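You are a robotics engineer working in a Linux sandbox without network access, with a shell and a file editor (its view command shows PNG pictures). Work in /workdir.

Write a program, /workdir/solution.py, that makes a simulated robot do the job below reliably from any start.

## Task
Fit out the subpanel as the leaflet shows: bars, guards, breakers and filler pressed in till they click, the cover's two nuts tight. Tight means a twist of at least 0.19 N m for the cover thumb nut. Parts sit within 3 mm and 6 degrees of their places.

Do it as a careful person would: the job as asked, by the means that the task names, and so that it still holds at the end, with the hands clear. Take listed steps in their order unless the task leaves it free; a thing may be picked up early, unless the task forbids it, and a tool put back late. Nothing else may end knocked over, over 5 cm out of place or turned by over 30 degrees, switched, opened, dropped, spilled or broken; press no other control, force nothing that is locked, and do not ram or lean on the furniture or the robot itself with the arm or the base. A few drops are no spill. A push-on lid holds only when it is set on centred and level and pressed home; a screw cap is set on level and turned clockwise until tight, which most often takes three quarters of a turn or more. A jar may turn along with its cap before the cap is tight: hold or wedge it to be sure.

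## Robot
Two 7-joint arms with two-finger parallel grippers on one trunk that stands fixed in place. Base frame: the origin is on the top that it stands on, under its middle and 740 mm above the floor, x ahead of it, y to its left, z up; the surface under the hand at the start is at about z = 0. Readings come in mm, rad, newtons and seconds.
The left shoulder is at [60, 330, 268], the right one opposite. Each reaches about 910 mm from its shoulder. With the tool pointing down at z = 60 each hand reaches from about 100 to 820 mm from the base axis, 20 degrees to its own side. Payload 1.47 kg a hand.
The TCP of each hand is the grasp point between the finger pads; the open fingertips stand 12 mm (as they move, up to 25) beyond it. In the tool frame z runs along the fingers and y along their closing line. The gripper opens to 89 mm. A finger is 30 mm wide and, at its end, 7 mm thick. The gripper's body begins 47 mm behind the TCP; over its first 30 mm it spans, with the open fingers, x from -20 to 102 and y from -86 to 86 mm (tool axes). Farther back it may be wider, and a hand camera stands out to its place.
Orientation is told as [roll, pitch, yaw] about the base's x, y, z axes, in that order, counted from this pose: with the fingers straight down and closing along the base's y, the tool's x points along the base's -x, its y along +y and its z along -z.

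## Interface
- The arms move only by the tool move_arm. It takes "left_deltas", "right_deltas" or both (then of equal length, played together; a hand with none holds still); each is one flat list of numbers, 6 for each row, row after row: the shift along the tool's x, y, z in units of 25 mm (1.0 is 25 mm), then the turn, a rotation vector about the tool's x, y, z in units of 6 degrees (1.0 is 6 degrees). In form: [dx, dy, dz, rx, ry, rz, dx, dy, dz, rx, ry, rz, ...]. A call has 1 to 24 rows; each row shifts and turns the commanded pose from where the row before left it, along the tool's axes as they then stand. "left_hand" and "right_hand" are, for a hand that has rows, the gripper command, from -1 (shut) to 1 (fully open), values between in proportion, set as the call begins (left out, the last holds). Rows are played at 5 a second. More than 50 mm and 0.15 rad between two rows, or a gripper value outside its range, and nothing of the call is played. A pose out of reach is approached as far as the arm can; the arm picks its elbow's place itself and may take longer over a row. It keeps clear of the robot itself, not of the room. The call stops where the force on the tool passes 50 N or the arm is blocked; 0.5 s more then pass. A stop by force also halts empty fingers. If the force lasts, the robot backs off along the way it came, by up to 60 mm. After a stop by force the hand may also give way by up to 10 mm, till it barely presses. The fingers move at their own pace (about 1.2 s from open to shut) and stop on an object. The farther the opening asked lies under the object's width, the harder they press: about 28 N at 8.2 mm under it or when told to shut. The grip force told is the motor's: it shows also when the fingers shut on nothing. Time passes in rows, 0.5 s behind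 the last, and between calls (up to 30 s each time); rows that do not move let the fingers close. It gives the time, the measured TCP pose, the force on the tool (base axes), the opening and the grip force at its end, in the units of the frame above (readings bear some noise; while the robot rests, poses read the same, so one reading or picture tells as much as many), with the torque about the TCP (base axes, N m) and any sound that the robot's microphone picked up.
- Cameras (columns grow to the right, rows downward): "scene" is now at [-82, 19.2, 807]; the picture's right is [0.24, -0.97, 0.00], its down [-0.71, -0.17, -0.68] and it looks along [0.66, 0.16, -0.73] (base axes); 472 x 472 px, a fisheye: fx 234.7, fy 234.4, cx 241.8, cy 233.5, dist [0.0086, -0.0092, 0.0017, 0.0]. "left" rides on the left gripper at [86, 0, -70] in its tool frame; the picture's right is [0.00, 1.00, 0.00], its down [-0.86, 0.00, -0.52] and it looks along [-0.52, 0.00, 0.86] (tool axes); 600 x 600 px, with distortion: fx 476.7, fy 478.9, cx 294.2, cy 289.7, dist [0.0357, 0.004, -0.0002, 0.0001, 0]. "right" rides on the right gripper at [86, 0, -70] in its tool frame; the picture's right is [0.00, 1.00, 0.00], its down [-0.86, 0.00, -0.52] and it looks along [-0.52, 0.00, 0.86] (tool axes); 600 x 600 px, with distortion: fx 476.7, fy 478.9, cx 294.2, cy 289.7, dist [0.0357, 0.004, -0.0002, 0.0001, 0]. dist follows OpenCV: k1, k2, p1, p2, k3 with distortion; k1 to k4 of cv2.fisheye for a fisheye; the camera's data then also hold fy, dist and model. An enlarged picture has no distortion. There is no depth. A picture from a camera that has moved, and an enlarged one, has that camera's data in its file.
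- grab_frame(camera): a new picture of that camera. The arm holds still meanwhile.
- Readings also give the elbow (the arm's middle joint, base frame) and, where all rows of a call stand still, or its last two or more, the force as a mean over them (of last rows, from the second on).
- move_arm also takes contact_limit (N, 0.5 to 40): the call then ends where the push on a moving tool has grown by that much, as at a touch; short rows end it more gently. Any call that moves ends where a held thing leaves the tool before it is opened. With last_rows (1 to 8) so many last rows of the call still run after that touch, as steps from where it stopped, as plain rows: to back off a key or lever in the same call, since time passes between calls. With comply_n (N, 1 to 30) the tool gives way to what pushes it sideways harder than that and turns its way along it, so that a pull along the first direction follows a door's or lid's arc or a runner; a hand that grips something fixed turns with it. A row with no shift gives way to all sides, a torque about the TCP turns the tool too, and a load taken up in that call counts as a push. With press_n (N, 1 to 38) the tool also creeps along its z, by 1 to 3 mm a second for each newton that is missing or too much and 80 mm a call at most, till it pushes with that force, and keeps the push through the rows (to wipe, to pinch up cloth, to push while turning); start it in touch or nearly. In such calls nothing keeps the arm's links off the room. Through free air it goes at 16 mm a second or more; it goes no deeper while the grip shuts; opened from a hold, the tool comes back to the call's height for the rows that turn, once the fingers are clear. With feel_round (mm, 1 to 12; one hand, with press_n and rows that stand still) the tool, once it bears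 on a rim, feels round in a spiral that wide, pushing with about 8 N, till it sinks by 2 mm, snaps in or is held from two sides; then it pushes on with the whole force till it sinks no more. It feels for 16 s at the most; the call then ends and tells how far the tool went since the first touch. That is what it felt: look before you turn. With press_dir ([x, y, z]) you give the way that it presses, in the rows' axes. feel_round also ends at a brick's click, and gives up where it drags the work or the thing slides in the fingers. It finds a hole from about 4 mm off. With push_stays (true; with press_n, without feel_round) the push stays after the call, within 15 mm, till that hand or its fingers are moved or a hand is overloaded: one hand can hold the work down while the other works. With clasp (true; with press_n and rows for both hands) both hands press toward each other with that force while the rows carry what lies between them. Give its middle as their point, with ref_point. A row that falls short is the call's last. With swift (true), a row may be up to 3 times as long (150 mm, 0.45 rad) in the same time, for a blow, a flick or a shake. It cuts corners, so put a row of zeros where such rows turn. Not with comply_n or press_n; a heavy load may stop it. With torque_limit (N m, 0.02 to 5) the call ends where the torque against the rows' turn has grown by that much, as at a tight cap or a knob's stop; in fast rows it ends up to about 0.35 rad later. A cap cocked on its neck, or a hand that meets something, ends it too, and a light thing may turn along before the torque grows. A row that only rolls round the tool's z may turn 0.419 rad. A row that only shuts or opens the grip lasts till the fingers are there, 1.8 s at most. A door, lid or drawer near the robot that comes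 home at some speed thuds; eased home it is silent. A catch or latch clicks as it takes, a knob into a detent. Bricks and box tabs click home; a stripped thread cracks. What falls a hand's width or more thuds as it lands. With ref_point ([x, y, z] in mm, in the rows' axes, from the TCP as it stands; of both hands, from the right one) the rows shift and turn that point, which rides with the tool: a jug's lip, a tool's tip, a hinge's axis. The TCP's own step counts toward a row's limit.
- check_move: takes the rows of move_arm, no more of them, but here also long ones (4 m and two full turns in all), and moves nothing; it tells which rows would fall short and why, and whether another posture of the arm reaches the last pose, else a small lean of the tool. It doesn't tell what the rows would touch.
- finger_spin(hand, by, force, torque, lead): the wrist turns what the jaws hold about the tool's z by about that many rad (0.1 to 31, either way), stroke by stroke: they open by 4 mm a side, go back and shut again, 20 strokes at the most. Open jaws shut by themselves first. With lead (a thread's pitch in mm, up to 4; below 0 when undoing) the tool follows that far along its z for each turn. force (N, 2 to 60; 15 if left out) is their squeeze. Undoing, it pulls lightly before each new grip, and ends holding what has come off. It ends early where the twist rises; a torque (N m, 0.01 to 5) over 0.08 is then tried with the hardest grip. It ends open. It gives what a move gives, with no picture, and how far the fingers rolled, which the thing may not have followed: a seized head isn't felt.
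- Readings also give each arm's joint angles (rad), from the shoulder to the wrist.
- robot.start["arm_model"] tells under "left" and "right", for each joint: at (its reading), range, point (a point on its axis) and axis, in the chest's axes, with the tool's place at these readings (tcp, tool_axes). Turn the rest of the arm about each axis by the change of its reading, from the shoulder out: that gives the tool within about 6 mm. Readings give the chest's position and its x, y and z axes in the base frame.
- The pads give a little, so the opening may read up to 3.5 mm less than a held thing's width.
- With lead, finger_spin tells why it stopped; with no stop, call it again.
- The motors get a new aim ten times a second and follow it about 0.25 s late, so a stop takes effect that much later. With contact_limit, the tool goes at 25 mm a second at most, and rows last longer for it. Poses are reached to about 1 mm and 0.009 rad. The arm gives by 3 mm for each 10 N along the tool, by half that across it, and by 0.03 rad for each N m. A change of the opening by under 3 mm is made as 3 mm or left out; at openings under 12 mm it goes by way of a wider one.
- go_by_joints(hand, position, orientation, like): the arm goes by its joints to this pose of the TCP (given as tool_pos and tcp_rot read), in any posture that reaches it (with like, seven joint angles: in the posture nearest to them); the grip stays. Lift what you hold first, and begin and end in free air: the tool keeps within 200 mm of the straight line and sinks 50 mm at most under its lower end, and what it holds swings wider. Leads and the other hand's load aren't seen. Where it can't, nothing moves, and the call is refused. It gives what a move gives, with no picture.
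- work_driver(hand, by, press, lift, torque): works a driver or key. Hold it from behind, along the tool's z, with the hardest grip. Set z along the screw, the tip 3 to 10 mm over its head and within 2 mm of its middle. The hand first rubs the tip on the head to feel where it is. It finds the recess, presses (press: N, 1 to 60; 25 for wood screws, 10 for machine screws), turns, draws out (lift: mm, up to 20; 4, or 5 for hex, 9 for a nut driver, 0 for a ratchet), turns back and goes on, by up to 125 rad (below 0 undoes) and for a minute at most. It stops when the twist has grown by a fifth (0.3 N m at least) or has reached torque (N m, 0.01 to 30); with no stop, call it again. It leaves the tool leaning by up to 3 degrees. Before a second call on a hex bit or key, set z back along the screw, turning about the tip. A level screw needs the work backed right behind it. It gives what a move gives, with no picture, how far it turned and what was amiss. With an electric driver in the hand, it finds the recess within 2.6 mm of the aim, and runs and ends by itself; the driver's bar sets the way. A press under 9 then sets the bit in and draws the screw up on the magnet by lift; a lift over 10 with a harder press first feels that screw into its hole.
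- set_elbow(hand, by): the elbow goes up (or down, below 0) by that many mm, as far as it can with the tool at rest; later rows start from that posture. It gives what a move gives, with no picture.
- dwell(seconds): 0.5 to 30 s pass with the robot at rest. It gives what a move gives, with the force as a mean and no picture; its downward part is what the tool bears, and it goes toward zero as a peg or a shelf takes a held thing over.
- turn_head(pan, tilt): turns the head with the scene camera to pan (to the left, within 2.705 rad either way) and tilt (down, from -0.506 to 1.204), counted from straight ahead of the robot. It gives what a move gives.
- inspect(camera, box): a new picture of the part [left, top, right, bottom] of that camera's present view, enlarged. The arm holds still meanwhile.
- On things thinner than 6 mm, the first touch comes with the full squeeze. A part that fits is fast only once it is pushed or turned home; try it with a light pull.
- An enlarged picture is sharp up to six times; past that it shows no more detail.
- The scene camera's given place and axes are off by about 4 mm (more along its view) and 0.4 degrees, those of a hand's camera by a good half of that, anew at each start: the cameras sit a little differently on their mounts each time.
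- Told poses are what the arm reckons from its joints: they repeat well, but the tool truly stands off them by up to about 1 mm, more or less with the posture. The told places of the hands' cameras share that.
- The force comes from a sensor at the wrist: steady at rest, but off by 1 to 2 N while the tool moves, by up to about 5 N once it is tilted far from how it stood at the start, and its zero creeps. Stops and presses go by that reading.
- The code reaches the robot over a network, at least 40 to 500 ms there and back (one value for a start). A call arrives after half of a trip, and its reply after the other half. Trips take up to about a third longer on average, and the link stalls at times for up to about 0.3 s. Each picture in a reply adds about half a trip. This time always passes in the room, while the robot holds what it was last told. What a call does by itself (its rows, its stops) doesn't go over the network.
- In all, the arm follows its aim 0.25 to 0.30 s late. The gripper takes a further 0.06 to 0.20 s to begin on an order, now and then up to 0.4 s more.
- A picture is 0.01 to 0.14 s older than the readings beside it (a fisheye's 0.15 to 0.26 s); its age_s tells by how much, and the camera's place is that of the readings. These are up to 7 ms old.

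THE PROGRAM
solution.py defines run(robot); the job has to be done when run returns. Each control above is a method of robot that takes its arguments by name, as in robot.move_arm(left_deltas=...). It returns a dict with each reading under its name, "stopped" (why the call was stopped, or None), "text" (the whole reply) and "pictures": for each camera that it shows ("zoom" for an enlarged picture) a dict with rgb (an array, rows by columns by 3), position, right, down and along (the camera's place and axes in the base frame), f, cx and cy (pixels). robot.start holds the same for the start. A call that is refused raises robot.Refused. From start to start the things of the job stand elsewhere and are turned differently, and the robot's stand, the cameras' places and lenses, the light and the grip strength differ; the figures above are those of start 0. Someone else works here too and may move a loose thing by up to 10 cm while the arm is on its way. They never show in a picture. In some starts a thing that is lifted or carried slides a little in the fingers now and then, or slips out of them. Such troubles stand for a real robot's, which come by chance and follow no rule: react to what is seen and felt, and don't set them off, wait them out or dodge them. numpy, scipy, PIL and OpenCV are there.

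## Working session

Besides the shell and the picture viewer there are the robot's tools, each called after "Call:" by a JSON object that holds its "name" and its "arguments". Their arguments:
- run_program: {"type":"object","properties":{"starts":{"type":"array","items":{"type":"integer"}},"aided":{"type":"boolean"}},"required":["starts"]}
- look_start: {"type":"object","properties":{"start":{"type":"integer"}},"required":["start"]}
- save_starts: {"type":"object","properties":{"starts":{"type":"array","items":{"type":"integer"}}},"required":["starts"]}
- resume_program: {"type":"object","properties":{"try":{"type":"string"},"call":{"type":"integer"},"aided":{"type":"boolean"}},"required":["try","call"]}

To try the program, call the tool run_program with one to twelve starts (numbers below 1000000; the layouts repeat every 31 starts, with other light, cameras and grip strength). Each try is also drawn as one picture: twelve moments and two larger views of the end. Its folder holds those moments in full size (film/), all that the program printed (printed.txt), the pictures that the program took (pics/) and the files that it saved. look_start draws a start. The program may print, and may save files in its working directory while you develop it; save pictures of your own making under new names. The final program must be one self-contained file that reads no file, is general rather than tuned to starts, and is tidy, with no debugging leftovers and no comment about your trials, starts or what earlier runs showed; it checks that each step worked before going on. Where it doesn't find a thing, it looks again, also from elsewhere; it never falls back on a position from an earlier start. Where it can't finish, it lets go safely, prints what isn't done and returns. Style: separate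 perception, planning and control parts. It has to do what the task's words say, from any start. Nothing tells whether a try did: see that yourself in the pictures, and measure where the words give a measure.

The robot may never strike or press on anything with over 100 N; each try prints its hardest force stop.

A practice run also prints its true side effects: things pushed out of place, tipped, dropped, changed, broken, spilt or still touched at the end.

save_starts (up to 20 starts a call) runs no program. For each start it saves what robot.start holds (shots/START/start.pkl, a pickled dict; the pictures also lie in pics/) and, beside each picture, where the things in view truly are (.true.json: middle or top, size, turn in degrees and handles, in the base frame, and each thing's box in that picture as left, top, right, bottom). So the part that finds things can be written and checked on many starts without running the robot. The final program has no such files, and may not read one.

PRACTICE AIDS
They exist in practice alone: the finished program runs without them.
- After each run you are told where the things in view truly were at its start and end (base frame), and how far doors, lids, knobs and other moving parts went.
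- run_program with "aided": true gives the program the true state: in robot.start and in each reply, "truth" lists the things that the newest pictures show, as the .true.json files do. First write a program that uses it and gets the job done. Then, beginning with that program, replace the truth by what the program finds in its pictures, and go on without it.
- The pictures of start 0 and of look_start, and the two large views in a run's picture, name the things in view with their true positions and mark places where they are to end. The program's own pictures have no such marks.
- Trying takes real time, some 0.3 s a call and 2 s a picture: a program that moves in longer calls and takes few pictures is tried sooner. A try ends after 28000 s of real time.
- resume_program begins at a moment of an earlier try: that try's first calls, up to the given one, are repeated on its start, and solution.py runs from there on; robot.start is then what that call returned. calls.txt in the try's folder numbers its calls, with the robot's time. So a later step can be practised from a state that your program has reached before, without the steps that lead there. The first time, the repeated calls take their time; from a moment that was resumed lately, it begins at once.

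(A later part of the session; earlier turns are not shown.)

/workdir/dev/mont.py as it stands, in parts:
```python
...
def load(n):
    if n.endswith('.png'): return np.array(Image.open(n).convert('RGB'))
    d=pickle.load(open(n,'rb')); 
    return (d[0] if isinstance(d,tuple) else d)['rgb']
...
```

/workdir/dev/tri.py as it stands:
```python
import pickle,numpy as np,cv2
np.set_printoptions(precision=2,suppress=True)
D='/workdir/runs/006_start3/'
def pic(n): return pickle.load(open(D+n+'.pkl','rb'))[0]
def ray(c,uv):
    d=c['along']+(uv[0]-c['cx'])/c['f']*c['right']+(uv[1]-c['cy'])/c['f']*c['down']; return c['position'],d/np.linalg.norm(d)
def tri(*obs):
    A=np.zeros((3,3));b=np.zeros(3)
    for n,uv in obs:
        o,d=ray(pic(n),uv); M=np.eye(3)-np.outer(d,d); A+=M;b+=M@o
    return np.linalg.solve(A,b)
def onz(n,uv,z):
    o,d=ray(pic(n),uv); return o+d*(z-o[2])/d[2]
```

```bash
cd /workdir; ls; ls src dev runs; wc -l src/*.py dev/*.py; cat src/a_geometry.py
```

```text
data
dev
pics
runs
shots
solution.py
src
start0
dev:
base.py
data.py
dev_list.py
dev_list2.py
dimfit.py
exp1.py
exp2.py
kin.py
lib.py
mont.py
pic.py
sweep.py
tri.py
x_ctl.py
xbuild.sh

runs:
002_start1
004_start3
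005_start3
006_start3
007_start5
008_start0
008_start1
008_start10
008_start11
008_start2
008_start3
008_start4
008_start5
008_start6
008_start7
008_start8
008_start9
009_start12
009_start13
009_start14
009_start15
009_start16
009_start17
009_start18
009_start19
009_start20
009_start21
010_start22
010_start23
010_start24
010_start25
010_start26
010_start27
010_start28
010_start29
010_start30
011_start3
012_start3
013_start3

src:
a_geometry.py
c_matching.py
e_kinematics.py
  143 src/a_geometry.py
  159 src/c_matching.py
   71 src/e_kinematics.py
   49 dev/base.py
   13 dev/data.py
   10 dev/dev_list.py
   12 dev/dev_list2.py
   32 dev/dimfit.py
   41 dev/exp1.py
   22 dev/exp2.py
   42 dev/kin.py
   51 dev/lib.py
   21 dev/mont.py
    2 dev/pic.py
   67 dev/sweep.py
   13 dev/tri.py
   59 dev/x_ctl.py
  807 total
import itertools
import math

import cv2
import numpy as np
from scipy.spatial import ConvexHull
from scipy.spatial.transform import Rotation

# =============================================================================
# Geometry: millimetres and radians; a pose is a 4 x 4 matrix
# =============================================================================

X, Y, Z = np.eye(3)
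DEG = math.pi / 180


def pose(position=(0, 0, 0), rotation=np.eye(3)):
    T = np.eye(4)
    T[:3, :3], T[:3, 3] = rotation, position
    return T


def shift(x=0.0, y=0.0, z=0.0):
    return pose((x, y, z))


def turn(axis, angle):
    return pose(rotation=Rotation.from_rotvec(np.multiply(axis, angle)).as_matrix())


def flat(x, y, yaw):
    return shift(x, y) @ turn(Z, yaw)


def nudge(v):
    """The pose of a shift and a rotation vector, six numbers."""
    return pose(v[:3], Rotation.from_rotvec(v[3:6]).as_matrix())


def inverse(T):
    return pose(-T[:3, :3].T @ T[:3, 3], T[:3, :3].T)


def apply(T, points):
    return np.asarray(points, float) @ T[:3, :3].T + T[:3, 3]


def rotvec(T):
    return Rotation.from_matrix(T[:3, :3]).as_rotvec()


def norm(v):
    return np.linalg.norm(v, axis=-1)


def unit(v):
    return v / np.maximum(norm(v), 1e-9)[..., None]


def wrap(angle):
    return (angle + math.pi) % (2 * math.pi) - math.pi


def heading(v):
    return math.atan2(v[1], v[0])


def block(x, y, z, bevel=0.0):
    """Corners of a block given by three ranges, with all its edges bevelled."""
    spans = np.sort(np.array([x, y, z], float), axis=1)
    middle, half = spans.mean(1), np.diff(spans)[:, 0] / 2
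    signs = np.array(list(itertools.product((-1, 1), repeat=3)))
    if not bevel:
        return middle + signs * half
    return np.vstack([middle + signs * (half - bevel * (1 - axis)) for axis in np.eye(3)])


def extrude(axis, span, outline):
    """Corners of a prism along x (0) or y (1); the outline is in the other of them and z."""
    return np.array([(a, b, z) if axis == 0 else (b, a, z) for a in span for b, z in outline], float)


def lathe(x, y, outline, sides=16):
    """Corners of an upright round body; the outline is in radius and height."""
    angles = np.arange(sides) * 2 * math.pi / sides
    return np.array([(x + r * math.cos(a), y + r * math.sin(a), z) for r, z in outline for a in angles])


class Shape:
    """A union of convex solids, with its edges cut into short pieces for matching."""

    def __init__(self, solids, piece=8.0, marks=()):
        self.solids = [np.asarray(s, float) for s in solids]
        faces = [self._faces(s) for s in self.solids]
        most = max(map(len, faces))
        self.faces = np.array([np.vstack([f, np.repeat(f[:1], most - len(f), 0)]) for f in faces])
        self.corners = np.vstack(self.solids)
        self.low, self.high = self.corners.min(0), self.corners.max(0)
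        edges = [e for s, f in zip(self.solids, faces) for e in self._edges(s, f)]
        edges += [(np.array(a, float), np.array(b, float), n, n) for a, b, n in marks]
        pieces = []
        for number, (a, b, n1, n2) in enumerate(edges):
            count = math.ceil(norm(b - a) / piece)
            for k in range(count):
                pieces.append((a + (b - a) * (k + 0.5) / count, (b - a) / (2 * count), n1, n2, [number] * 3))
        self.middle, self.half, self.normal1, self.normal2, self.edge = np.array(pieces).transpose(1, 0, 2)
        bend = (self.normal1 * self.normal2).sum(1)
        self.smooth = (bend > math.cos(25 * DEG)) & (bend < 0.9999)

    @staticmethod
    def _faces(corners):
        equations = ConvexHull(corners).equations
        return equations[np.unique(equations.round(4), axis=0, return_index=True)[1]]

    @staticmethod
    def _edges(corners, faces):
        on = np.abs(corners @ faces[:, :3].T + faces[:, 3]) < 1e-3
        for i, j in zip(*np.nonzero(np.triu(on.T.astype(int) @ on, 1) >= 2)):
            ends = corners[on[:, i] & on[:, j]]
            along = ends @ np.cross(faces[i, :3], faces[j, :3])
            a, b = ends[along.argmin()], ends[along.argmax()]
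            if norm(b - a) > 1.7:
                yield a, b, faces[i, :3], faces[j, :3]

    def hides(self, eye, points, grow=-0.15):
        """Which points lie in or behind the shape, seen from the eye (both in its frame)."""
        hidden = np.zeros(len(points), bool)
        for faces in self.faces:
            depth = faces[:, :3] @ eye + faces[:, 3] - grow
            slope = (points - eye) @ faces[:, :3].T
            cross = -depth / np.where(np.abs(slope) < 1e-9, 1e-9, slope)
            enter = np.where(slope <= -1e-9, cross, 0).max(1)
            leave = np.where(slope > -1e-9, cross, 1).min(1)
            hidden |= np.maximum(enter, 0) < np.minimum(leave, 1)
        return hidden

    def visible(self, eye):
        """Indices of the edge pieces that are seen from the eye."""
        sight = unit(eye - self.middle)
        front1, front2 = (sight * self.normal1).sum(1) > 0, (sight * self.normal2).sum(1) > 0
        index = np.nonzero(np.where(self.smooth, front1 ^ front2, front1 | front2))[0]
        return index[~self.hides(eye, self.middle[index])]
```

```bash
cd /workdir; cat src/c_matching.py src/e_kinematics.py
```

```text
# =============================================================================
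# Perception, part 1: pictures, and matching shapes to their edges
# =============================================================================


class View:
    """An undistorted picture, with the camera's pose as the robot tells it."""

    def __init__(self, picture, camera="", blockers=()):
        self.camera, self.rgb, self.f = camera, np.asarray(picture["rgb"]), picture["f"]
        self.centre = np.array([picture["cx"], picture["cy"]])
        self.size = len(self.rgb[0]), len(self.rgb)
        axes = np.array([picture["right"], picture["down"], picture["along"]]).T
        self.told = pose(picture["position"], Rotation.from_matrix(axes).as_matrix())
        self.pose = self.told
        self.blockers = list(blockers)  # (shape, pose) of known things that may hide others
        self.tone = cv2.GaussianBlur(np.sqrt(self.rgb.astype(np.float32) / 255), (0, 0), 0.7)

    def pixels(self, points):
        """Pixels of points in the camera's frame."""
        return points[..., :2] / np.maximum(points[..., 2:], 1.0) * self.f + self.centre

    def project(self, points):
        return self.pixels(apply(inverse(self.pose), points))

    def ground(self, pixels, height=0.0):
        """Where the rays of these pixels meet a level plane."""
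        rays = (np.asarray(pixels, float) - self.centre) / self.f
        rays = np.concatenate([rays, np.ones_like(rays[..., :1])], -1) @ self.pose[:3, :3].T
        return self.pose[:3, 3] + rays * (height - self.pose[2, 3]) / np.minimum(rays[..., 2:], -0.02)

    def inside(self, pixels, margin=2):
        return ((pixels > margin) & (pixels < np.subtract(self.size, 1 + margin))).all(-1)

    def blocked(self, points, grow=1.0):
        hidden = np.zeros(len(points), bool)
        for shape, T in self.blockers:
            back = inverse(T)
            hidden |= shape.hides(apply(back, self.pose[:3, 3]), apply(back, points), grow)
        return hidden

    def sample(self, pixels, image=None):
        image = self.tone if image is None else image
        rows = pixels.reshape(len(pixels), -1, 2).astype(np.float32)
        values = cv2.remap(image, rows, None, cv2.INTER_LINEAR, borderMode=cv2.BORDER_REPLICATE)
        return values.reshape(pixels.shape[:-1] + image.shape[2:])


class Edges:
    """The picture's edges that run beside the visible edge pieces of a shape."""

    def __init__(self, view, shape, T, reach):
        """T is the shape's pose in the camera's frame; reach is how far to look, in mm."""
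        index = shape.visible(inverse(T)[:3, 3])
        middle, half = apply(T, shape.middle[index]), shape.half[index] @ T[:3, :3].T
        at = view.pixels(middle)
        run = view.pixels(middle + 0.8 * half) - at
        keep = view.inside(at, 4) & (middle[:, 2] > 30) & (norm(run) > 1.0)
        keep[keep] = ~view.blocked(apply(view.pose, middle[keep]))
        self.view, self.index, self.points = view, index[keep], shape.middle[index[keep]]
        self.at, self.across = at[keep], unit(run[keep])[:, ::-1] * (1, -1)
        self.pixel = middle[keep, 2] / view.f  # mm for each pixel
        self.weight = np.minimum(1, norm(run[keep]) * self.pixel / 2.5)
        self.offset, self.strength = np.zeros((2, len(self.at), 1))
        if len(self.at):
            self._find_peaks(run[keep], reach)

    def _find_peaks(self, run, reach):
        count = int(np.clip(2 * reach / np.median(self.pixel), 8, 160))
        steps = np.arange(-count - 2, count + 3) / 2
        along = np.linspace(-1, 1, 7)[:, None] * run[:, None, None]
        profile = self.view.sample(self.at[:, None, None] + steps[:, None, None] * self.across[:, None, None] + along)
        profile = profile.mean(2)
        slope = norm(profile[:, 2:] - profile[:, :-2])
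        before, here, after = slope[:, :-2], slope[:, 1:-1], slope[:, 2:]
        peak = (here > before) & (here >= after)
        offset = steps[2:-2] + 0.25 * (after - before) / np.maximum(2 * here - before - after, 1e-6)
        strength = np.where(peak, here ** 2 / (here ** 2 + 0.015 ** 2), 0) * (0.75 + 0.25 * here / (here + 0.05))
        best = np.argsort(-strength, axis=1)[:, :4 + count // 8]
        self.offset = np.take_along_axis(np.where(peak, offset, 0), best, 1) * self.pixel[:, None]
        self.strength = np.take_along_axis(strength, best, 1)

    def moved(self, T):
        """How far each piece moves across itself, in mm, if the shape has this pose instead."""
        return ((self.view.pixels(apply(T, self.points)) - self.at) * self.across).sum(1) * self.pixel

    def likeness(self, moved, blur):
        """For pieces moved by so much: how well they lie on each of the edges found."""
        width = np.hypot(blur, 0.55 * self.pixel).reshape((-1,) + (1,) * moved.ndim)
        spread = (len(self.at),) + (1,) * (moved.ndim - 1) + (self.offset.shape[1],)
        gap = (moved[..., None] - self.offset.reshape(spread)) / width
        return self.strength.reshape(spread) * np.exp(-0.5 * gap ** 2)


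class Match:
    """Finds the numbers x for which shapes lie best on the edges of pictures.

    Each term is (view, shape, place); place(x) is the shape's pose in that view's camera.
    """

    def __init__(self, terms, spread, start=None):
        self.terms, self.spread = terms, np.asarray(spread, float)
        self.x = np.zeros(len(spread)) if start is None else np.array(start, float)
        self.support = self.seen = 0.0
        self.doubt = self.spread.copy()

    def _measure(self, reach):
        self.edges = [Edges(view, shape, place(self.x), reach) for view, shape, place in self.terms]
        steps = np.diag(self.spread * 1e-3)
        self.slopes = [np.stack([e.moved(place(self.x + step)) * 1e3 for step in steps], 1)
                       for e, (_, _, place) in zip(self.edges, self.terms)]
        return sum(len(e.at) for e in self.edges) >= 4

    def search(self, reach, tries=1500):
        """Look for the best fit among all that move the edges by up to about reach mm."""
        if not self._measure(reach):
            return self
        rng = np.random.default_rng(0)
        slopes = np.vstack(self.slopes)
        values, axes = np.linalg.eigh(slopes.T @ slopes / len(slopes))
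        scale = np.sqrt(np.maximum(values, 1e-9))
        grid = np.linspace(-reach, reach, 161)
        rows = np.arange(len(slopes))[:, None]
        best, width = np.zeros((1, len(self.x))), reach / 2.5
        while width > 0.15:
            table = np.vstack([e.weight[:, None] * e.likeness(np.tile(grid, (len(e.at), 1)), 0.15 + width / 4).max(2)
                               for e in self.edges])
            table[:, (0, -1)] = 0
            jitter = rng.standard_normal((tries, len(self.x))) * np.minimum(1, width / scale)
            trials = np.vstack([best, best[np.arange(tries) % len(best)] + jitter @ axes.T])
            cells = np.clip(np.rint((slopes @ trials.T / reach + 1) * 80), 0, 160).astype(int)
            score = table[rows, cells].mean(0) - 0.002 * ((trials + self.x / self.spread) ** 2).sum(1)
            best, width = trials[np.argsort(-score)[:40]], width * 0.6
        self.x = self.x + best[0] * self.spread
        return self

    def refine(self, blurs=(0.5, 0.3, 0.15)):
        """Settle on the nearest edges; support then tells what share of the pieces lie on one."""
        for blur in blurs:
            if not self._measure(4 * blur + 1):
                self.support = self.seen = 0.0
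                return self
            step = np.zeros(len(self.x))
            for _ in range(6):
                normal, pull = np.eye(len(step)), -self.x / self.spread
                for e, slopes in zip(self.edges, self.slopes):
                    like = e.likeness(slopes @ step, blur)
                    like *= (e.weight / (like.sum(1) + 0.1) / (0.3 ** 2 + e.pixel ** 2))[:, None]
                    normal += slopes.T @ (slopes * like.sum(1)[:, None])
                    pull = pull + slopes.T @ (like * e.offset).sum(1)
                step = np.linalg.solve(normal, pull)
            self.x = self.x + step * self.spread
        self.doubt = np.sqrt(np.diag(np.linalg.inv(normal))) * self.spread
        self.fits = [e.likeness(slopes @ step, 0.3).max(1, initial=0) for e, slopes in zip(self.edges, self.slopes)]
        self.seen = sum(e.weight.sum() for e in self.edges)
        self.support = sum(e.weight @ fit for e, fit in zip(self.edges, self.fits)) / self.seen
        return self


# =============================================================================
# Planning, part 1: the arms' kinematics
# =============================================================================

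FINGERS_DOWN = np.diag([-1.0, 1.0, -1.0])  # the tool's axes at zero roll, pitch and yaw


def tool_pose(position, angles):
    return pose(position, Rotation.from_euler("xyz", angles).as_matrix() @ FINGERS_DOWN)


def tool_angles(T):
    return Rotation.from_matrix(T[:3, :3] @ FINGERS_DOWN).as_euler("xyz")


def hanging(position, yaw, lean=0.0):
    """A tool pose with the camera toward yaw; lean tips the fingers toward the camera's side."""
    return pose(position) @ turn(Z, yaw) @ turn(X, math.pi) @ turn(Y, lean)


class Kinematics:
    def __init__(self, start, side):
        model, chest = start["arm_model"][side], np.array(start["chest position"])
        self.zero = np.array(model["at"])
        self.low, self.high = np.array(model["range"]).T + [[0.06], [-0.06]]
        self.points, self.axes = np.array(model["point"]) + chest, unit(np.array(model["axis"]))
        self.tool = pose(np.array(model["tcp"]) + chest, Rotation.from_matrix(np.transpose(model["tool_axes"])).as_matrix())
        self.base, self.sense = self.points[0, :2], np.sign(self.axes[0, 2])
        self.cross = np.array([np.cross(np.eye(3), axis) for axis in self.axes])

    def forward(self, joints):
        """Tool poses, and each joint's point and axis, for rows of joint angles."""
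        angles = np.atleast_2d(joints) - self.zero
        rotation, offset = np.tile(np.eye(3), (len(angles), 1, 1)), np.zeros((len(angles), 3))
        points, axes = [], []
        for angle, point, axis, cross in zip(angles.T[..., None, None], self.points, self.axes, self.cross):
            points.append(rotation @ point + offset)
            axes.append(rotation @ axis)
            rotation = rotation @ (np.eye(3) + np.sin(angle) * cross + (1 - np.cos(angle)) * (cross @ cross))
            offset = points[-1] - rotation @ point
        tools = np.tile(np.eye(4), (len(angles), 1, 1))
        tools[:, :3, :3], tools[:, :3, 3] = rotation @ self.tool[:3, :3], rotation @ self.tool[:3, 3] + offset
        return tools, np.stack(points, 1), np.stack(axes, 1)

    def upright_posture(self, goals):
        """A first guess with the elbow up and the arm in one plane."""
        wrist = goals[:, :2, 3] - 250 * goals[:, :2, 2] - self.base
        swing = np.arctan2(wrist[:, 1], wrist[:, 0])
        yaw = np.arctan2(goals[:, 1, 0] + goals[:, 0, 1], goals[:, 0, 0] - goals[:, 1, 1])
        joints = np.tile([0, 0.2, 0, 1.9, 0, 1.05, 0], (len(goals), 1))
        joints[:, 0], joints[:, 6] = self.sense * swing, -self.sense * wrap(yaw - swing)
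        return joints

    def solve(self, goals, seeds=None, rounds=40):
        """Joint angles for tool poses, and whether they reach them."""
        goals = np.reshape(goals, (-1, 4, 4))
        joints = self.upright_posture(goals) if seeds is None else np.broadcast_to(seeds, (len(goals), 7))
        for left in range(rounds, -1, -1):
            tools, points, axes = self.forward(joints)
            twist = Rotation.from_matrix(goals[:, :3, :3] @ tools[:, :3, :3].transpose(0, 2, 1)).as_rotvec()
            error = np.hstack([(goals[:, :3, 3] - tools[:, :3, 3]) / 300, twist])
            if not left:
                return joints, norm(error) < 0.002
            slopes = np.concatenate([np.cross(axes, tools[:, None, :3, 3] - points) / 300, axes], 2)
            solver = slopes @ np.linalg.inv(slopes.transpose(0, 2, 1) @ slopes + 1e-3 * np.eye(6))
            drift = joints * [0, 0, -0.4, 0, 0, 0, 0] * (left > 8)
            step = drift + np.einsum("nij,nj->ni", solver, error - np.einsum("nij,ni->nj", slopes, drift))
            step *= np.minimum(1, 0.35 / np.maximum(np.abs(step).max(1, keepdims=True), 1e-9))
            joints = np.clip(joints + step, self.low, self.high)
```

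```bash
cd /workdir; cat dev/lib.py dev/x_ctl.py dev/data.py dev/xbuild.sh; ls /tmp/*.py; cat /tmp/t3.py
```

```text
import glob,pickle,sys,os,time
sys.path.insert(0,'/workdir/dev')
def load_src(g,upto='z'):
    for f in sorted(glob.glob('/workdir/src/*.py')):
        if os.path.basename(f)[0]<=upto: exec(compile(open(f).read(),f,'exec'),g)
load_src(globals(),os.environ.get('UPTO','z'))
np.set_printoptions(precision=2,suppress=True,linewidth=200)
def pk(path): return pickle.load(open(path,'rb'))[0]
def overlay(view,items,scale=1,gamma=0.7,crop=None,img=None):
    """items: (shape, shape->camera pose[,colour])"""
    im=(255*(view.rgb/255.)**gamma).astype('uint8') if img is None else img
    im=cv2.resize(im,None,fx=scale,fy=scale,interpolation=cv2.INTER_CUBIC)
    for it in items:
        sh,T=it[:2]; col=it[2] if len(it)>2 else (0,255,255)
        i=sh.visible(inverse(T)[:3,3])
        i=i[~view.blocked(apply(view.pose@T,sh.middle[i]))]
        a=(view.pixels(apply(T,sh.middle[i]-0.55*sh.half[i]))+.5)*scale-.5; b=(view.pixels(apply(T,sh.middle[i]+0.55*sh.half[i]))+.5)*scale-.5
        for p,q in zip(a,b):
            if max(abs(p).max(),abs(q).max())<2e4: cv2.line(im,tuple((p*16).astype(int)),tuple((q*16).astype(int)),col,1,cv2.LINE_AA,4)
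    if crop is not None:
        x0,y0,x1,y1=[int(max(0,v*scale)) for v in crop]; im=im[y0:y1,x0:x1]
    return im
def sheet(ims,out='/tmp/m.png',cols=3,size=None):
    from PIL import Image
    size=size or max(max(i.shape[:2]) for i in ims)
    W=Image.new('RGB',(size*min(cols,len(ims)),size*((len(ims)+cols-1)//cols)))
    for k,a in enumerate(ims):
        if a.size==0: continue
        im=Image.fromarray(np.ascontiguousarray(a)); s=size/max(im.size)
        if abs(s-1)>1e-3: im=im.resize((max(1,int(im.size[0]*s)),max(1,int(im.size[1]*s))),Image.LANCZOS)
        W.paste(im,(size*(k%cols),size*(k//cols)))
    W.save(out)
def text(im,s,y=12):
    im=np.ascontiguousarray(im); cv2.putText(im,s,(3,y),0,0.42,(0,0,0),3); cv2.putText(im,s,(3,y),0,0.42,(255,255,0),1); return im
def edge_offsets(match,shape,names=None,minn=3):
    """per model edge, the 3d displacement which the pictures ask for"""
    rows={}
    for e,(view,sh,place) in zip(match.edges,match.terms):
        if sh is not shape or not len(e.at): continue
        T=place(match.x); J=np.stack([(e.moved(T@pose(a*0.01))-e.moved(T))*100 for a in np.eye(3)],1)
        like=e.likeness(e.moved(T),0.5); k=like.argmax(1)
        for i in range(len(k)):
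            if like[i,k[i]]>0.1: rows.setdefault(int(sh.edge[e.index[i],0]),[]).append((J[i],e.offset[i,k[i]]-e.moved(T)[i],1/(0.1+e.pixel[i])))
    for n,r in sorted(rows.items()):
        if len(r)<minn: continue
        J=np.array([a[0] for a in r]);o=np.array([a[1] for a in r]);w=np.array([a[2] for a in r])
        ww=w.copy()
        for _ in range(8):
            d=np.linalg.solve((J*ww[:,None]**2).T@J+np.eye(3)*1.0,(J*ww[:,None]**2).T@o); ww=w/np.sqrt(1+((J@d-o)/0.15)**2)
        m=shape.edge[:,0]==n; mid=shape.middle[m].mean(0); ax=np.abs(shape.half[m][0]).argmax()
        print('xyz'[ax],'mid',mid,'len %.0f'%(2*norm(shape.half[m]).sum()),'n',len(r),'d',d,'rms %.2f'%np.median(np.abs(J@d-o)))
import pickle
np.set_printoptions(precision=2,suppress=True,linewidth=200)
def tipz(w): return math.sqrt(55**2-(w/2-8.9)**2)-29.5
class Abort(Exception): pass
class XArm:
    def __init__(s,robot,side):
        s.r,s.side=robot,side; s.kin=Kinematics(robot.start,side); s.upd(robot.start); s.C=s.T
    def upd(s,rep):
        g=lambda k:rep[s.side+'_'+k]
        s.T=tool_pose(g('tool_pos'),g('tcp_rot')); s.q=np.array(g('joint angles')); s.w=g('width'); s.F=np.array(g('ft_force')); s.M=np.array(g('torque')); s.gf=g('grip_force'); s.rep=rep
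        extra={k:v for k,v in rep.items() if not k.startswith(('left_','right_','chest','head','stop')) and 'joints allow' not in k and k not in('text','pictures','truth','clock','arm_model') and v is not None}
        if extra: print('   >>',extra)
        st=rep.get('stopped')
        if st and 'as much as was asked' not in st: print('   !!',st[:150])
        return rep
    def log(s,tag=''): print(f"{tag} t={s.rep['clock']} p={s.T[:3,3]} F={s.F} M={s.M} w={s.w} gf={s.gf}")
    def line(s,G,step=30,ang=0.1,w=None,soft=False,**kw):
        D=inverse(s.C)@G; rv=rotvec(D); n=max(1,math.ceil(max(norm(D[:3,3])/step,norm(rv)/ang)))
        rows=[list(Rotation.from_rotvec(-rv*i/n).apply(D[:3,3]/n/25))+list(rv/n/(6*DEG)) for i in range(n)]
        for i in range(0,n,24):
            a={s.side+'_deltas':[float(v) for r in rows[i:i+24] for v in r]}
            if w is not None: a[s.side+'_hand']=float(np.clip(2*w/89-1,-1,1))
            if s.upd(s.r.move_arm(**a,**kw))['stopped']: break
        st=s.rep['stopped']
        if not st: s.C=G
        elif "row's line" in st:
            d=unit(G[:3,3]-s.C[:3,3]); s.C=pose(s.C[:3,3]+d*(d@(s.T[:3,3]-s.C[:3,3])),G[:3,:3])
        else:
            s.C=s.T
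            if not soft: raise Abort(st)
        return s.rep
    def err(s,G): return np.append(G[:3,3]-s.T[:3,3],1e3*rotvec(G@inverse(s.T)))
    def go(s,G,**kw): s.line(G,**kw); print('go',s.err(G))
    def grip(s,w):
        s.upd(s.r.move_arm(**{s.side+'_deltas':[0]*6,s.side+'_hand':float(np.clip(2*w/89-1,-1,1))})); s.log('grip %.0f'%w)
    def still(s,n=3,**kw): return s.upd(s.r.move_arm(**{s.side+'_deltas':[0]*6*n},**kw))
    def jump(s,G,must=True):
        q,ok=s.kin.solve(G); t=s.rep['clock']
        try: s.upd(s.r.go_by_joints(hand=s.side,position=list(G[:3,3]),orientation=list(tool_angles(G)),like=list(q[0])))
        except s.r.Refused as e:
            print('REFUSED',ok,q,e)
            if must: raise Abort()
            return False
        if s.rep['stopped']: raise Abort()
        s.C=G; print('jump',ok,q[0],'dq %.2f'%np.abs(s.q-q[0]).max(),s.err(G),'%.1f'%(s.rep['clock']-t)); return True
    def pic(s,name,box=(5,5,595,595)):
        rep=s.r.inspect(camera=s.side,box=list(box)); p=rep['pictures']['zoom']
        pickle.dump((p,rep.get('truth'),dict(T=s.T,w=s.w,q=s.q)),open(name+'.pkl','wb')); return rep
    def see(s,look,dist,head,tilt):
        G=hanging((0,0,0),head+math.pi,0.5434-tilt); al=G[:3,:3]@[-0.517,0,0.856]
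        G[:3,3]=np.array(look)-al*dist-G[:3,:3]@[86,0,-70]; return s.jump(G,False)
def up(h,T): return shift(z=h)@T
def atz(z,T): return shift(z=z-T[2,3])@T
def probe(L,depth,step=1.0,fmax=42,n=24):
    L.line(up(-depth,L.C),step=3,contact_limit=3); L.log('touch')
    for i in range(n):
        L.line(up(-step,L.C),soft=True); L.log(' push')
        if L.F[2]>fmax or L.rep['stopped']: break
BOX=flat(329.1,-40.6,-89.65*DEG)
import pickle,io,numpy as np
from PIL import Image
def unpack(p):
    p=dict(p); p['rgb']=np.array(Image.open(io.BytesIO(p.pop('png')))); return p
def survey(s):
    d=pickle.load(open(f'/workdir/data/survey{s}.pkl','rb'))
    tr={}
    for r in d['out']:
        r['pic']=unpack(r['pic'])
        t=r['truth']; t=t['things'] if isinstance(t,dict) else t
        for o in t or []: tr[(o['name'],tuple(o['centre']))]=o
    d['truth']=list(tr.values()); d['by']={r['tag']:r for r in d['out']}
    return d
#!/bin/bash
cd /workdir; cat src/a_geometry.py src/c_matching.py src/e_kinematics.py dev/x_ctl.py $1 > solution.py; python3 -c "import ast;ast.parse(open('solution.py').read())"
/tmp/t1.py
/tmp/t2.py
/tmp/t3.py
/tmp/t4.py
/tmp/t5.py
/tmp/t6.py
/tmp/t7.py
/tmp/t8.py
/tmp/t9.py
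import sys; sys.path.insert(0,'/workdir/dev'); sys.path.insert(0,'/tmp')
from dimfit import *
from t2 import V,place,tray
from types import SimpleNamespace as NS
def make(d):
    d=NS(**d); P=[]
    P+=[block((-d.X,d.X),(s*d.yi,s*d.Y),(0,d.H),d.bev) for s in(-1,1)]+[block((s*d.xi,s*d.X),(-d.yi,d.yi),(0,d.H),d.bev) for s in(-1,1)]+[block((-d.xi,d.xi),(-d.yi,d.yi),(0,d.fl))]
    P+=tray(0,0,d.bx,d.by,d.bf,d.bt,d.bw,d.bl,d.bd)+[block((-d.bx-d.bw,d.bx+d.bw),(-d.by-d.bw,d.by+d.bw),(d.fl,d.bf),1)]
    P+=[extrude(1,(-d.by,d.by),[(k*d.p-d.rw,d.bf),(k*d.p+d.rw,d.bf),(k*d.p,d.rt)]) for k in range(-2,4)]
    P+=[extrude(0,((k-3.5)*d.p-d.sw,(k-3.5)*d.p+d.sw),[(d.sy-d.st,d.bf),(d.sy+d.st,d.bf),(d.sy+d.st,d.ss),(d.sy,d.sh),(d.sy-d.st,d.ss)]) for k in range(8)]
    for x,y,h in((d.gx,d.gy,d.gh),(d.nx,d.ny,d.nh)):
        P+=tray(x,y,h,d.hy,d.hf,d.ht,d.hw,d.hl,d.hd)+[block((x-h-d.hw,x+h+d.hw),(y-d.hy-d.hw,y+d.hy+d.hw),(d.fl,d.hf),1)]
    for x in(d.l1,d.l2):
        P+=[np.vstack([block((x-d.lw,x+d.lw),(d.ly-d.lw+d.lc,d.ly+d.lw-d.lc),(d.ped,d.ls)),block((x-d.lw+d.lc,x+d.lw-d.lc),(d.ly-d.lw,d.ly+d.lw),(d.ped,d.ls)),block((x-d.lt,x+d.lt),(d.ly-d.lt,d.ly+d.lt),(d.ped,d.lh))]),block((x-d.pw,x+d.pw),(d.ly-d.pw,d.ly+d.pw),(d.fl,d.ped),1)]
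    for x,y in((d.s1x,d.s1y),(d.s2x,d.s2y)):
        P+=[lathe(x,y,[(d.pr,d.fl),(d.pr,d.ph)]),lathe(x,y,[(d.sr,d.ph),(d.sr,d.sth-1),(d.sr-1,d.sth)])]
    return Shape(P,7.93)
dims=dict(X=135.2,Y=95.2,xi=132,yi=92,H=67,bev=0.5,fl=3,bx=102.1,by=36.5,bf=18,bt=30,bw=5,bl=2,bd=4,p=25.4,rw=2.4,rt=22,sw=7,sy=16,st=1.5,ss=26,sh=29,gx=35,gy=-66,gh=36.5,nx=-60,ny=66,nh=50.5,hy=7,hf=38,ht=42,hw=3.5,hl=2,hd=2.5,l1=30,l2=75,ly=66,lw=7,lc=1.7,lt=5,ls=51,lh=54,ped=39,pw=12,s1x=116,s1y=57,s2x=-116,s2y=-70,pr=7,ph=67,sr=3,sth=83)
keys=sorted({n.split('_')[0] for n in V}); groups=[[v for n,v in V.items() if n.split('_')[0]==k] for k in keys]
x=np.load('/tmp/x011b.npy'); poses=[place(g[0])(x) for g in groups]
dims,poses,acc=dimfit(make,dims,groups,poses,[.7,.7,.7,.003,.003,.003],fixed=('p',),blurs=(.6,.4,.3,.2,.15,.1,.1))
print(acc*[1,1,1,1e3,1e3,1e3])
S=make(dims); pickle.dump((dims,dict(zip(keys,poses))),open('/workdir/data/boxdims.pkl','wb'))
ns=['d0_lug','d1_lug','d1_stud','d1_stud2','d0_g0','d1_n0','d2_n1','d0_b0','d3_b0']
sheet([overlay(V[n],[(S,poses[keys.index(n.split('_')[0])])]) for n in ns],cols=3,size=400)
```

View /workdir/start0/pics/000_scene.png

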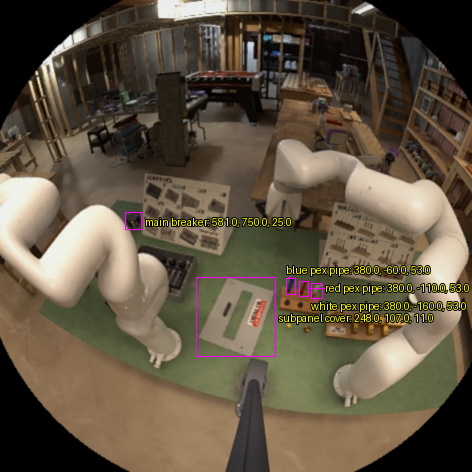

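```bash
cd /workdir; cat /tmp/t2.py | head -30; cat dev/exp2.py; cat dev/sweep.py | head -70; python3 -c "
import pickle
d=pickle.load(open('data/boxdims.pkl','rb'))[0]
print({k:round(float(v),2) for k,v in d.items()})"
```

```text
import sys; sys.path.insert(0,'/workdir/dev')
from lib import *
V={}
for r,pat in(('011','d?_*.pkl'),('006','box?_?.pkl')):
    for f in glob.glob(f'/workdir/runs/{r}_start3/'+pat): V[os.path.basename(f)[:-4]]=View(pk(f))
def tray(x,y,hx,hy,floor,top,wall,lead,deep):
    out=[]
    for s in(-1,1):
        o=lambda c,h:[(c+s*h,floor),(c+s*(h+wall),floor),(c+s*(h+wall),top),(c+s*(h+lead),top),(c+s*h,top-deep)]
        out+=[extrude(0,(x-hx,x+hx),o(y,hy)),extrude(1,(y-hy-wall,y+hy+wall),o(x,hx))]
    return out
def mk(H=67,lugtop=54,ped=39):
    P={}
    P['walls']=[block((-135,135),(s*92,s*95),(0,H)) for s in(-1,1)]+[block((s*132,s*135),(-92,92),(0,H)) for s in(-1,1)]+[block((-132,132),(-92,92),(0,3))]
    P['bay']=tray(0,0,102.1,36.5,18,30,5,2,4)
    P['ribs']=[extrude(1,(-36.5,36.5),[(k*25.4-2.4,18),(k*25.4+2.4,18),(k*25.4,22)]) for k in range(-2,4)]
    P['stabs']=[extrude(0,((k-3.5)*25.4-7,(k-3.5)*25.4+7),[(14.5,18),(17.5,18),(17.5,26),(16,29),(14.5,26)]) for k in range(8)]
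    P['g']=tray(35,-66,36.5,7,38,42,3.5,2,2)
    P['n']=tray(-55,66,50.5,7,38,42,3.5,2,2)
    P['lug']=[np.vstack([block((x-7,x+7),(59,73),(ped,lugtop-3)),block((x-5,x+5),(61,71),(ped,lugtop))]) for x in(30,75)]
    P['ped']=[block((x-12,x+12),(54,78),(3,ped),1) for x in(30,75)]
    P['post']=[lathe(x,y,[(7,3),(7,H)]) for x,y in((116,57),(-116,-70))]+[lathe(x,y,[(3,H),(3,81),(2,82)]) for x,y in((116,57),(-116,-70))]
    return P
P=mk(); S=Shape(sum(P.values(),[]))
B0=flat(329,-40.5,-90*DEG)
def place(v): return lambda x: inverse(v.told@nudge(x[:6]))@B0@flat(*x[6:9])@shift(z=x[9])
terms=[(v,S,place(v)) for n,v in V.items()]
x0=np.load('/tmp/x011.npy'); x0[9]=0
if __name__=='__main__':
    t=time.time()
def run(robot):
    L,R=XArm(robot,'left'),XArm(robot,'right')
    R.jump(hanging((300,-330,330),0))
    L.jump(hanging((400,560,200),0.5))
    for w in(30,24,12,0):
        L.grip(w); L.line(hanging((400,560,35),0.5)); L.line(hanging((400,560,15),0.5),step=3,contact_limit=3); L.log('table'); L.line(hanging((400,560,40),0.5))
    L.line(hanging((400,560,200),0.5)); L.grip(89)
    for i,(h,t) in enumerate(((2,0),(2.5,0.6),(3.6,0.6),(0.6,0.5))):
        L.see((144,121,9),260,h,t) and L.pic(f'filler{i}',(220,220,380,380))
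    L.jump(hanging((487,386,150),178*DEG-math.pi)); L.grip(40)
    G=hanging((487,386,tipz(22)+4),178*DEG-math.pi); L.go(G); L.pic('guard_pre'); L.grip(0); L.line(up(120,G)); L.log('lift'); L.pic('guard_held')
    S=BOX@hanging((75,66,39+tipz(22)+4),90*DEG)
    L.jump(up(110,S)); L.go(up(20,S)); L.pic('guard_hover'); print('seat z',S[2,3]); probe(L,25,2,n=10); L.pic('guard_in')
    L.line(up(8,L.C)); L.log('relax'); L.grip(30); L.line(up(100,L.C)); L.pic('guard_done')
    for r in(450,550,650):
      for rel in(0,45,90,135,180,-90):
        p=L.kin.base+r*np.array([math.cos(0.9),math.sin(0.9)])
        G=hanging((*p,230),0.9+rel*DEG,75*DEG)
        print(r,rel,end=' ')
        if L.jump(G,False):
            d=G[:3,:3].T@[0,0,-170/25]
            print('    ',robot.check_move(left_deltas=[*d,0,0,0])['text'][:200])
import sys; sys.path.insert(0,'/workdir/dev')
from tri import *
from scipy.spatial.transform import Rotation as Rot
from scipy.optimize import least_squares
import re
def gray(c):
    g=cv2.GaussianBlur(np.sqrt(c['rgb'].astype(np.float32)/255),(0,0),0.8); return g
names=[f'box{k}_{i}' for k in range(5) for i in range(4)]
C={n:pic(n) for n in names}
for c in C.values(): c['g']=gray(c)
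def cam(c,cal):
    Rc=np.stack([c['right'],c['down'],c['along']],1); Rc=Rot.from_matrix(Rc).as_matrix()
    return c['position']+Rc@cal[:3],Rc@Rot.from_rotvec(cal[3:6]/300).as_matrix()
def proj(c,cal,pose,P):
    R=Rot.from_euler('z',pose[2]/100).as_matrix(); W=P@R.T+[pose[0],pose[1],0]
    o,Rc=cam(c,cal); d=(W-o)@Rc; return d[...,:2]/d[...,2:]*c['f']+[c['cx'],c['cy']]
def samp(g,uv):
    sh=uv.shape[:-1]; u=uv.reshape(-1,2).astype(np.float32); n=len(u); pad=(-n)%1000
    u=np.concatenate([u,np.zeros((pad,2),np.float32)]).reshape(-1,1000,2)
    return cv2.remap(g,u,None,cv2.INTER_LINEAR,borderMode=cv2.BORDER_CONSTANT,borderValue=(np.nan,)*3).reshape(-1,3)[:n].reshape(*sh,3)
def rim(x):
    H=x[9]; a,b,t=135,95,x[10]; P=[];T=[]
    for A,Bv in((a,b),(a-t,b-t)):
        for s in(-1,1):
            for u in np.linspace(-120,120,17): P.append([u,s*Bv,H]);T.append([1,0,0])
            for u in np.linspace(-80,80,11): P.append([s*A,u,H]);T.append([0,1,0])
    return np.array(P,float),np.array(T,float)
def calib():
    x=np.array([0,0,0,0,0,0,329.3,-41.8,-157.08,65,3.])
    for K in(14,8,5,3,2,2):
        obs=[]
        for n,c in C.items():
            P,T=rim(x); uv=proj(c,x[:6],x[6:9],P); t=proj(c,x[:6],x[6:9],P+T)-uv; t/=np.linalg.norm(t,axis=1)[:,None]; nr=t[:,::-1]*[1,-1]
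            # bright stripe between outer and inner edge
            m=len(P)//2; mid=(uv[:m]+uv[m:])/2; w=((uv[:m]-uv[m:])*nr[:m]).sum(1)/2
            offs=np.arange(-K,K+.01,.25); al=np.arange(-6,7,2)
            def prof(sh): return samp(c['g'],mid[:,None,None]+(offs[None,:,None,None]+sh[:,None,None,None])*nr[:m,None,None]+al[None,None,:,None]*t[:m,None,None]).mean(2)
            e=np.linalg.norm(prof(w+.7)-prof(w-.7),axis=2)*np.linalg.norm(prof(-w+.7)-prof(-w-.7),axis=2)
            ok=np.isfinite(e).all(1); e=np.nan_to_num(e); j=e.argmax(1); ok&=e.max(1)>3e-4
            obs.append((c,np.where(ok)[0],nr[:m][ok],mid[ok]+offs[j][ok,None]*nr[:m][ok]))
        def res(x):
            P,T=rim(x); m=len(P)//2; M=(P[:m]+P[m:])/2
            return np.concatenate([((proj(c,x[:6],x[6:9],M[i])-q)*nr).sum(1) for c,i,nr,q in obs]+[x[:6]*0.3,[(x[10]-3)*100]])
        r=least_squares(res,x,loss='cauchy',f_scale=1.0); x=r.x
    print(x,np.median(np.abs(r.fun)))
    return x
def section(x,axis,rng,span,zr=(0,88),step=0.2,views=names):
    us=np.arange(*rng,step); zs=np.arange(*zr,step); al=np.linspace(*span,10)
    P=np.zeros((len(zs),len(us),len(al),3)); P[...,axis]=us[None,:,None]; P[...,1-axis]=al; P[...,2]=zs[:,None,None]
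    per={}
    for n in views:
        c=C[n]; uv=proj(c,x[:6],x[6:9],P); t=uv[:,:,-1]-uv[:,:,0]; t/=np.linalg.norm(t,axis=-1,keepdims=True); nr=(t[...,::-1]*[1,-1])[:,:,None]
        e=np.linalg.norm(np.nanmean(samp(c['g'],uv+.7*nr)-samp(c['g'],uv-.7*nr),axis=2),axis=-1)
        per.setdefault(n[:4],[]).append(e)
    E=np.nanmean([np.nanmean(np.minimum(v,0.03),0) for v in map(np.array,per.values())],0)
    im=np.clip(np.nan_to_num(E)/0.03,0,1)**2*255
    im=cv2.resize(im[::-1].astype('uint8'),None,fx=2,fy=2); im=cv2.cvtColor(im,cv2.COLOR_GRAY2BGR); s=2/step
    for u in range(int(np.ceil(rng[0]/10)*10),int(rng[1]),10):
        p=int((u-rng[0])*s+1); cv2.line(im,(p,0),(p,im.shape[0]),(0,70,0)); cv2.putText(im,str(u),(p,10),0,0.4,(0,255,255))
    for z in range(int(np.ceil(zr[0]/10)*10),int(zr[1]),10):
        p=int((zr[1]-z)*s-1); cv2.line(im,(0,p),(im.shape[1],p),(0,70,0)); cv2.putText(im,str(z),(0,p),0,0.4,(0,255,255))
    return im
if __name__=='__main__':
    import warnings; warnings.simplefilter('ignore')
    x=calib(); np.save('/workdir/data/cal006.npy',x)
    a=section(x,0,(-10,140),(-25,5),(0,40)); b=section(x,1,(-100,50),(25,33),(0,72))
    cv2.imwrite('/tmp/m.png',np.vstack([a,b]))
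{'X': 135.15, 'Y': 95.11, 'xi': 130.91, 'yi': 90.94, 'H': 66.52, 'bev': 0.07, 'fl': 4.59, 'bx': 101.87, 'by': 36.65, 'bf': 19.26, 'bt': 30.22, 'bw': 5.02, 'bl': 1.93, 'bd': 2.81, 'p': 25.4, 'rw': 2.44, 'rt': 21.72, 'sw': 6.99, 'sy': 16.04, 'st': 1.24, 'ss': 28.24, 'sh': 31.28, 'gx': 35.0, 'gy': -66.03, 'gh': 36.5, 'nx': -60.05, 'ny': 66.03, 'nh': 50.48, 'hy': 6.99, 'hf': 37.19, 'ht': 41.27, 'hw': 3.51, 'hl': 1.79, 'hd': 2.09, 'l1': 29.99, 'l2': 75.02, 'ly': 66.03, 'lw': 7.05, 'lc': 2.03, 'lt': 5.04, 'ls': 51.22, 'lh': 53.34, 'ped': 39.12, 'pw': 11.92, 's1x': 116.06, 's1y': 56.06, 's2x': -116.05, 's2y': -70.03, 'pr': 7.04, 'ph': 66.06, 'sr': 3.02, 'sth': 83.0}
```

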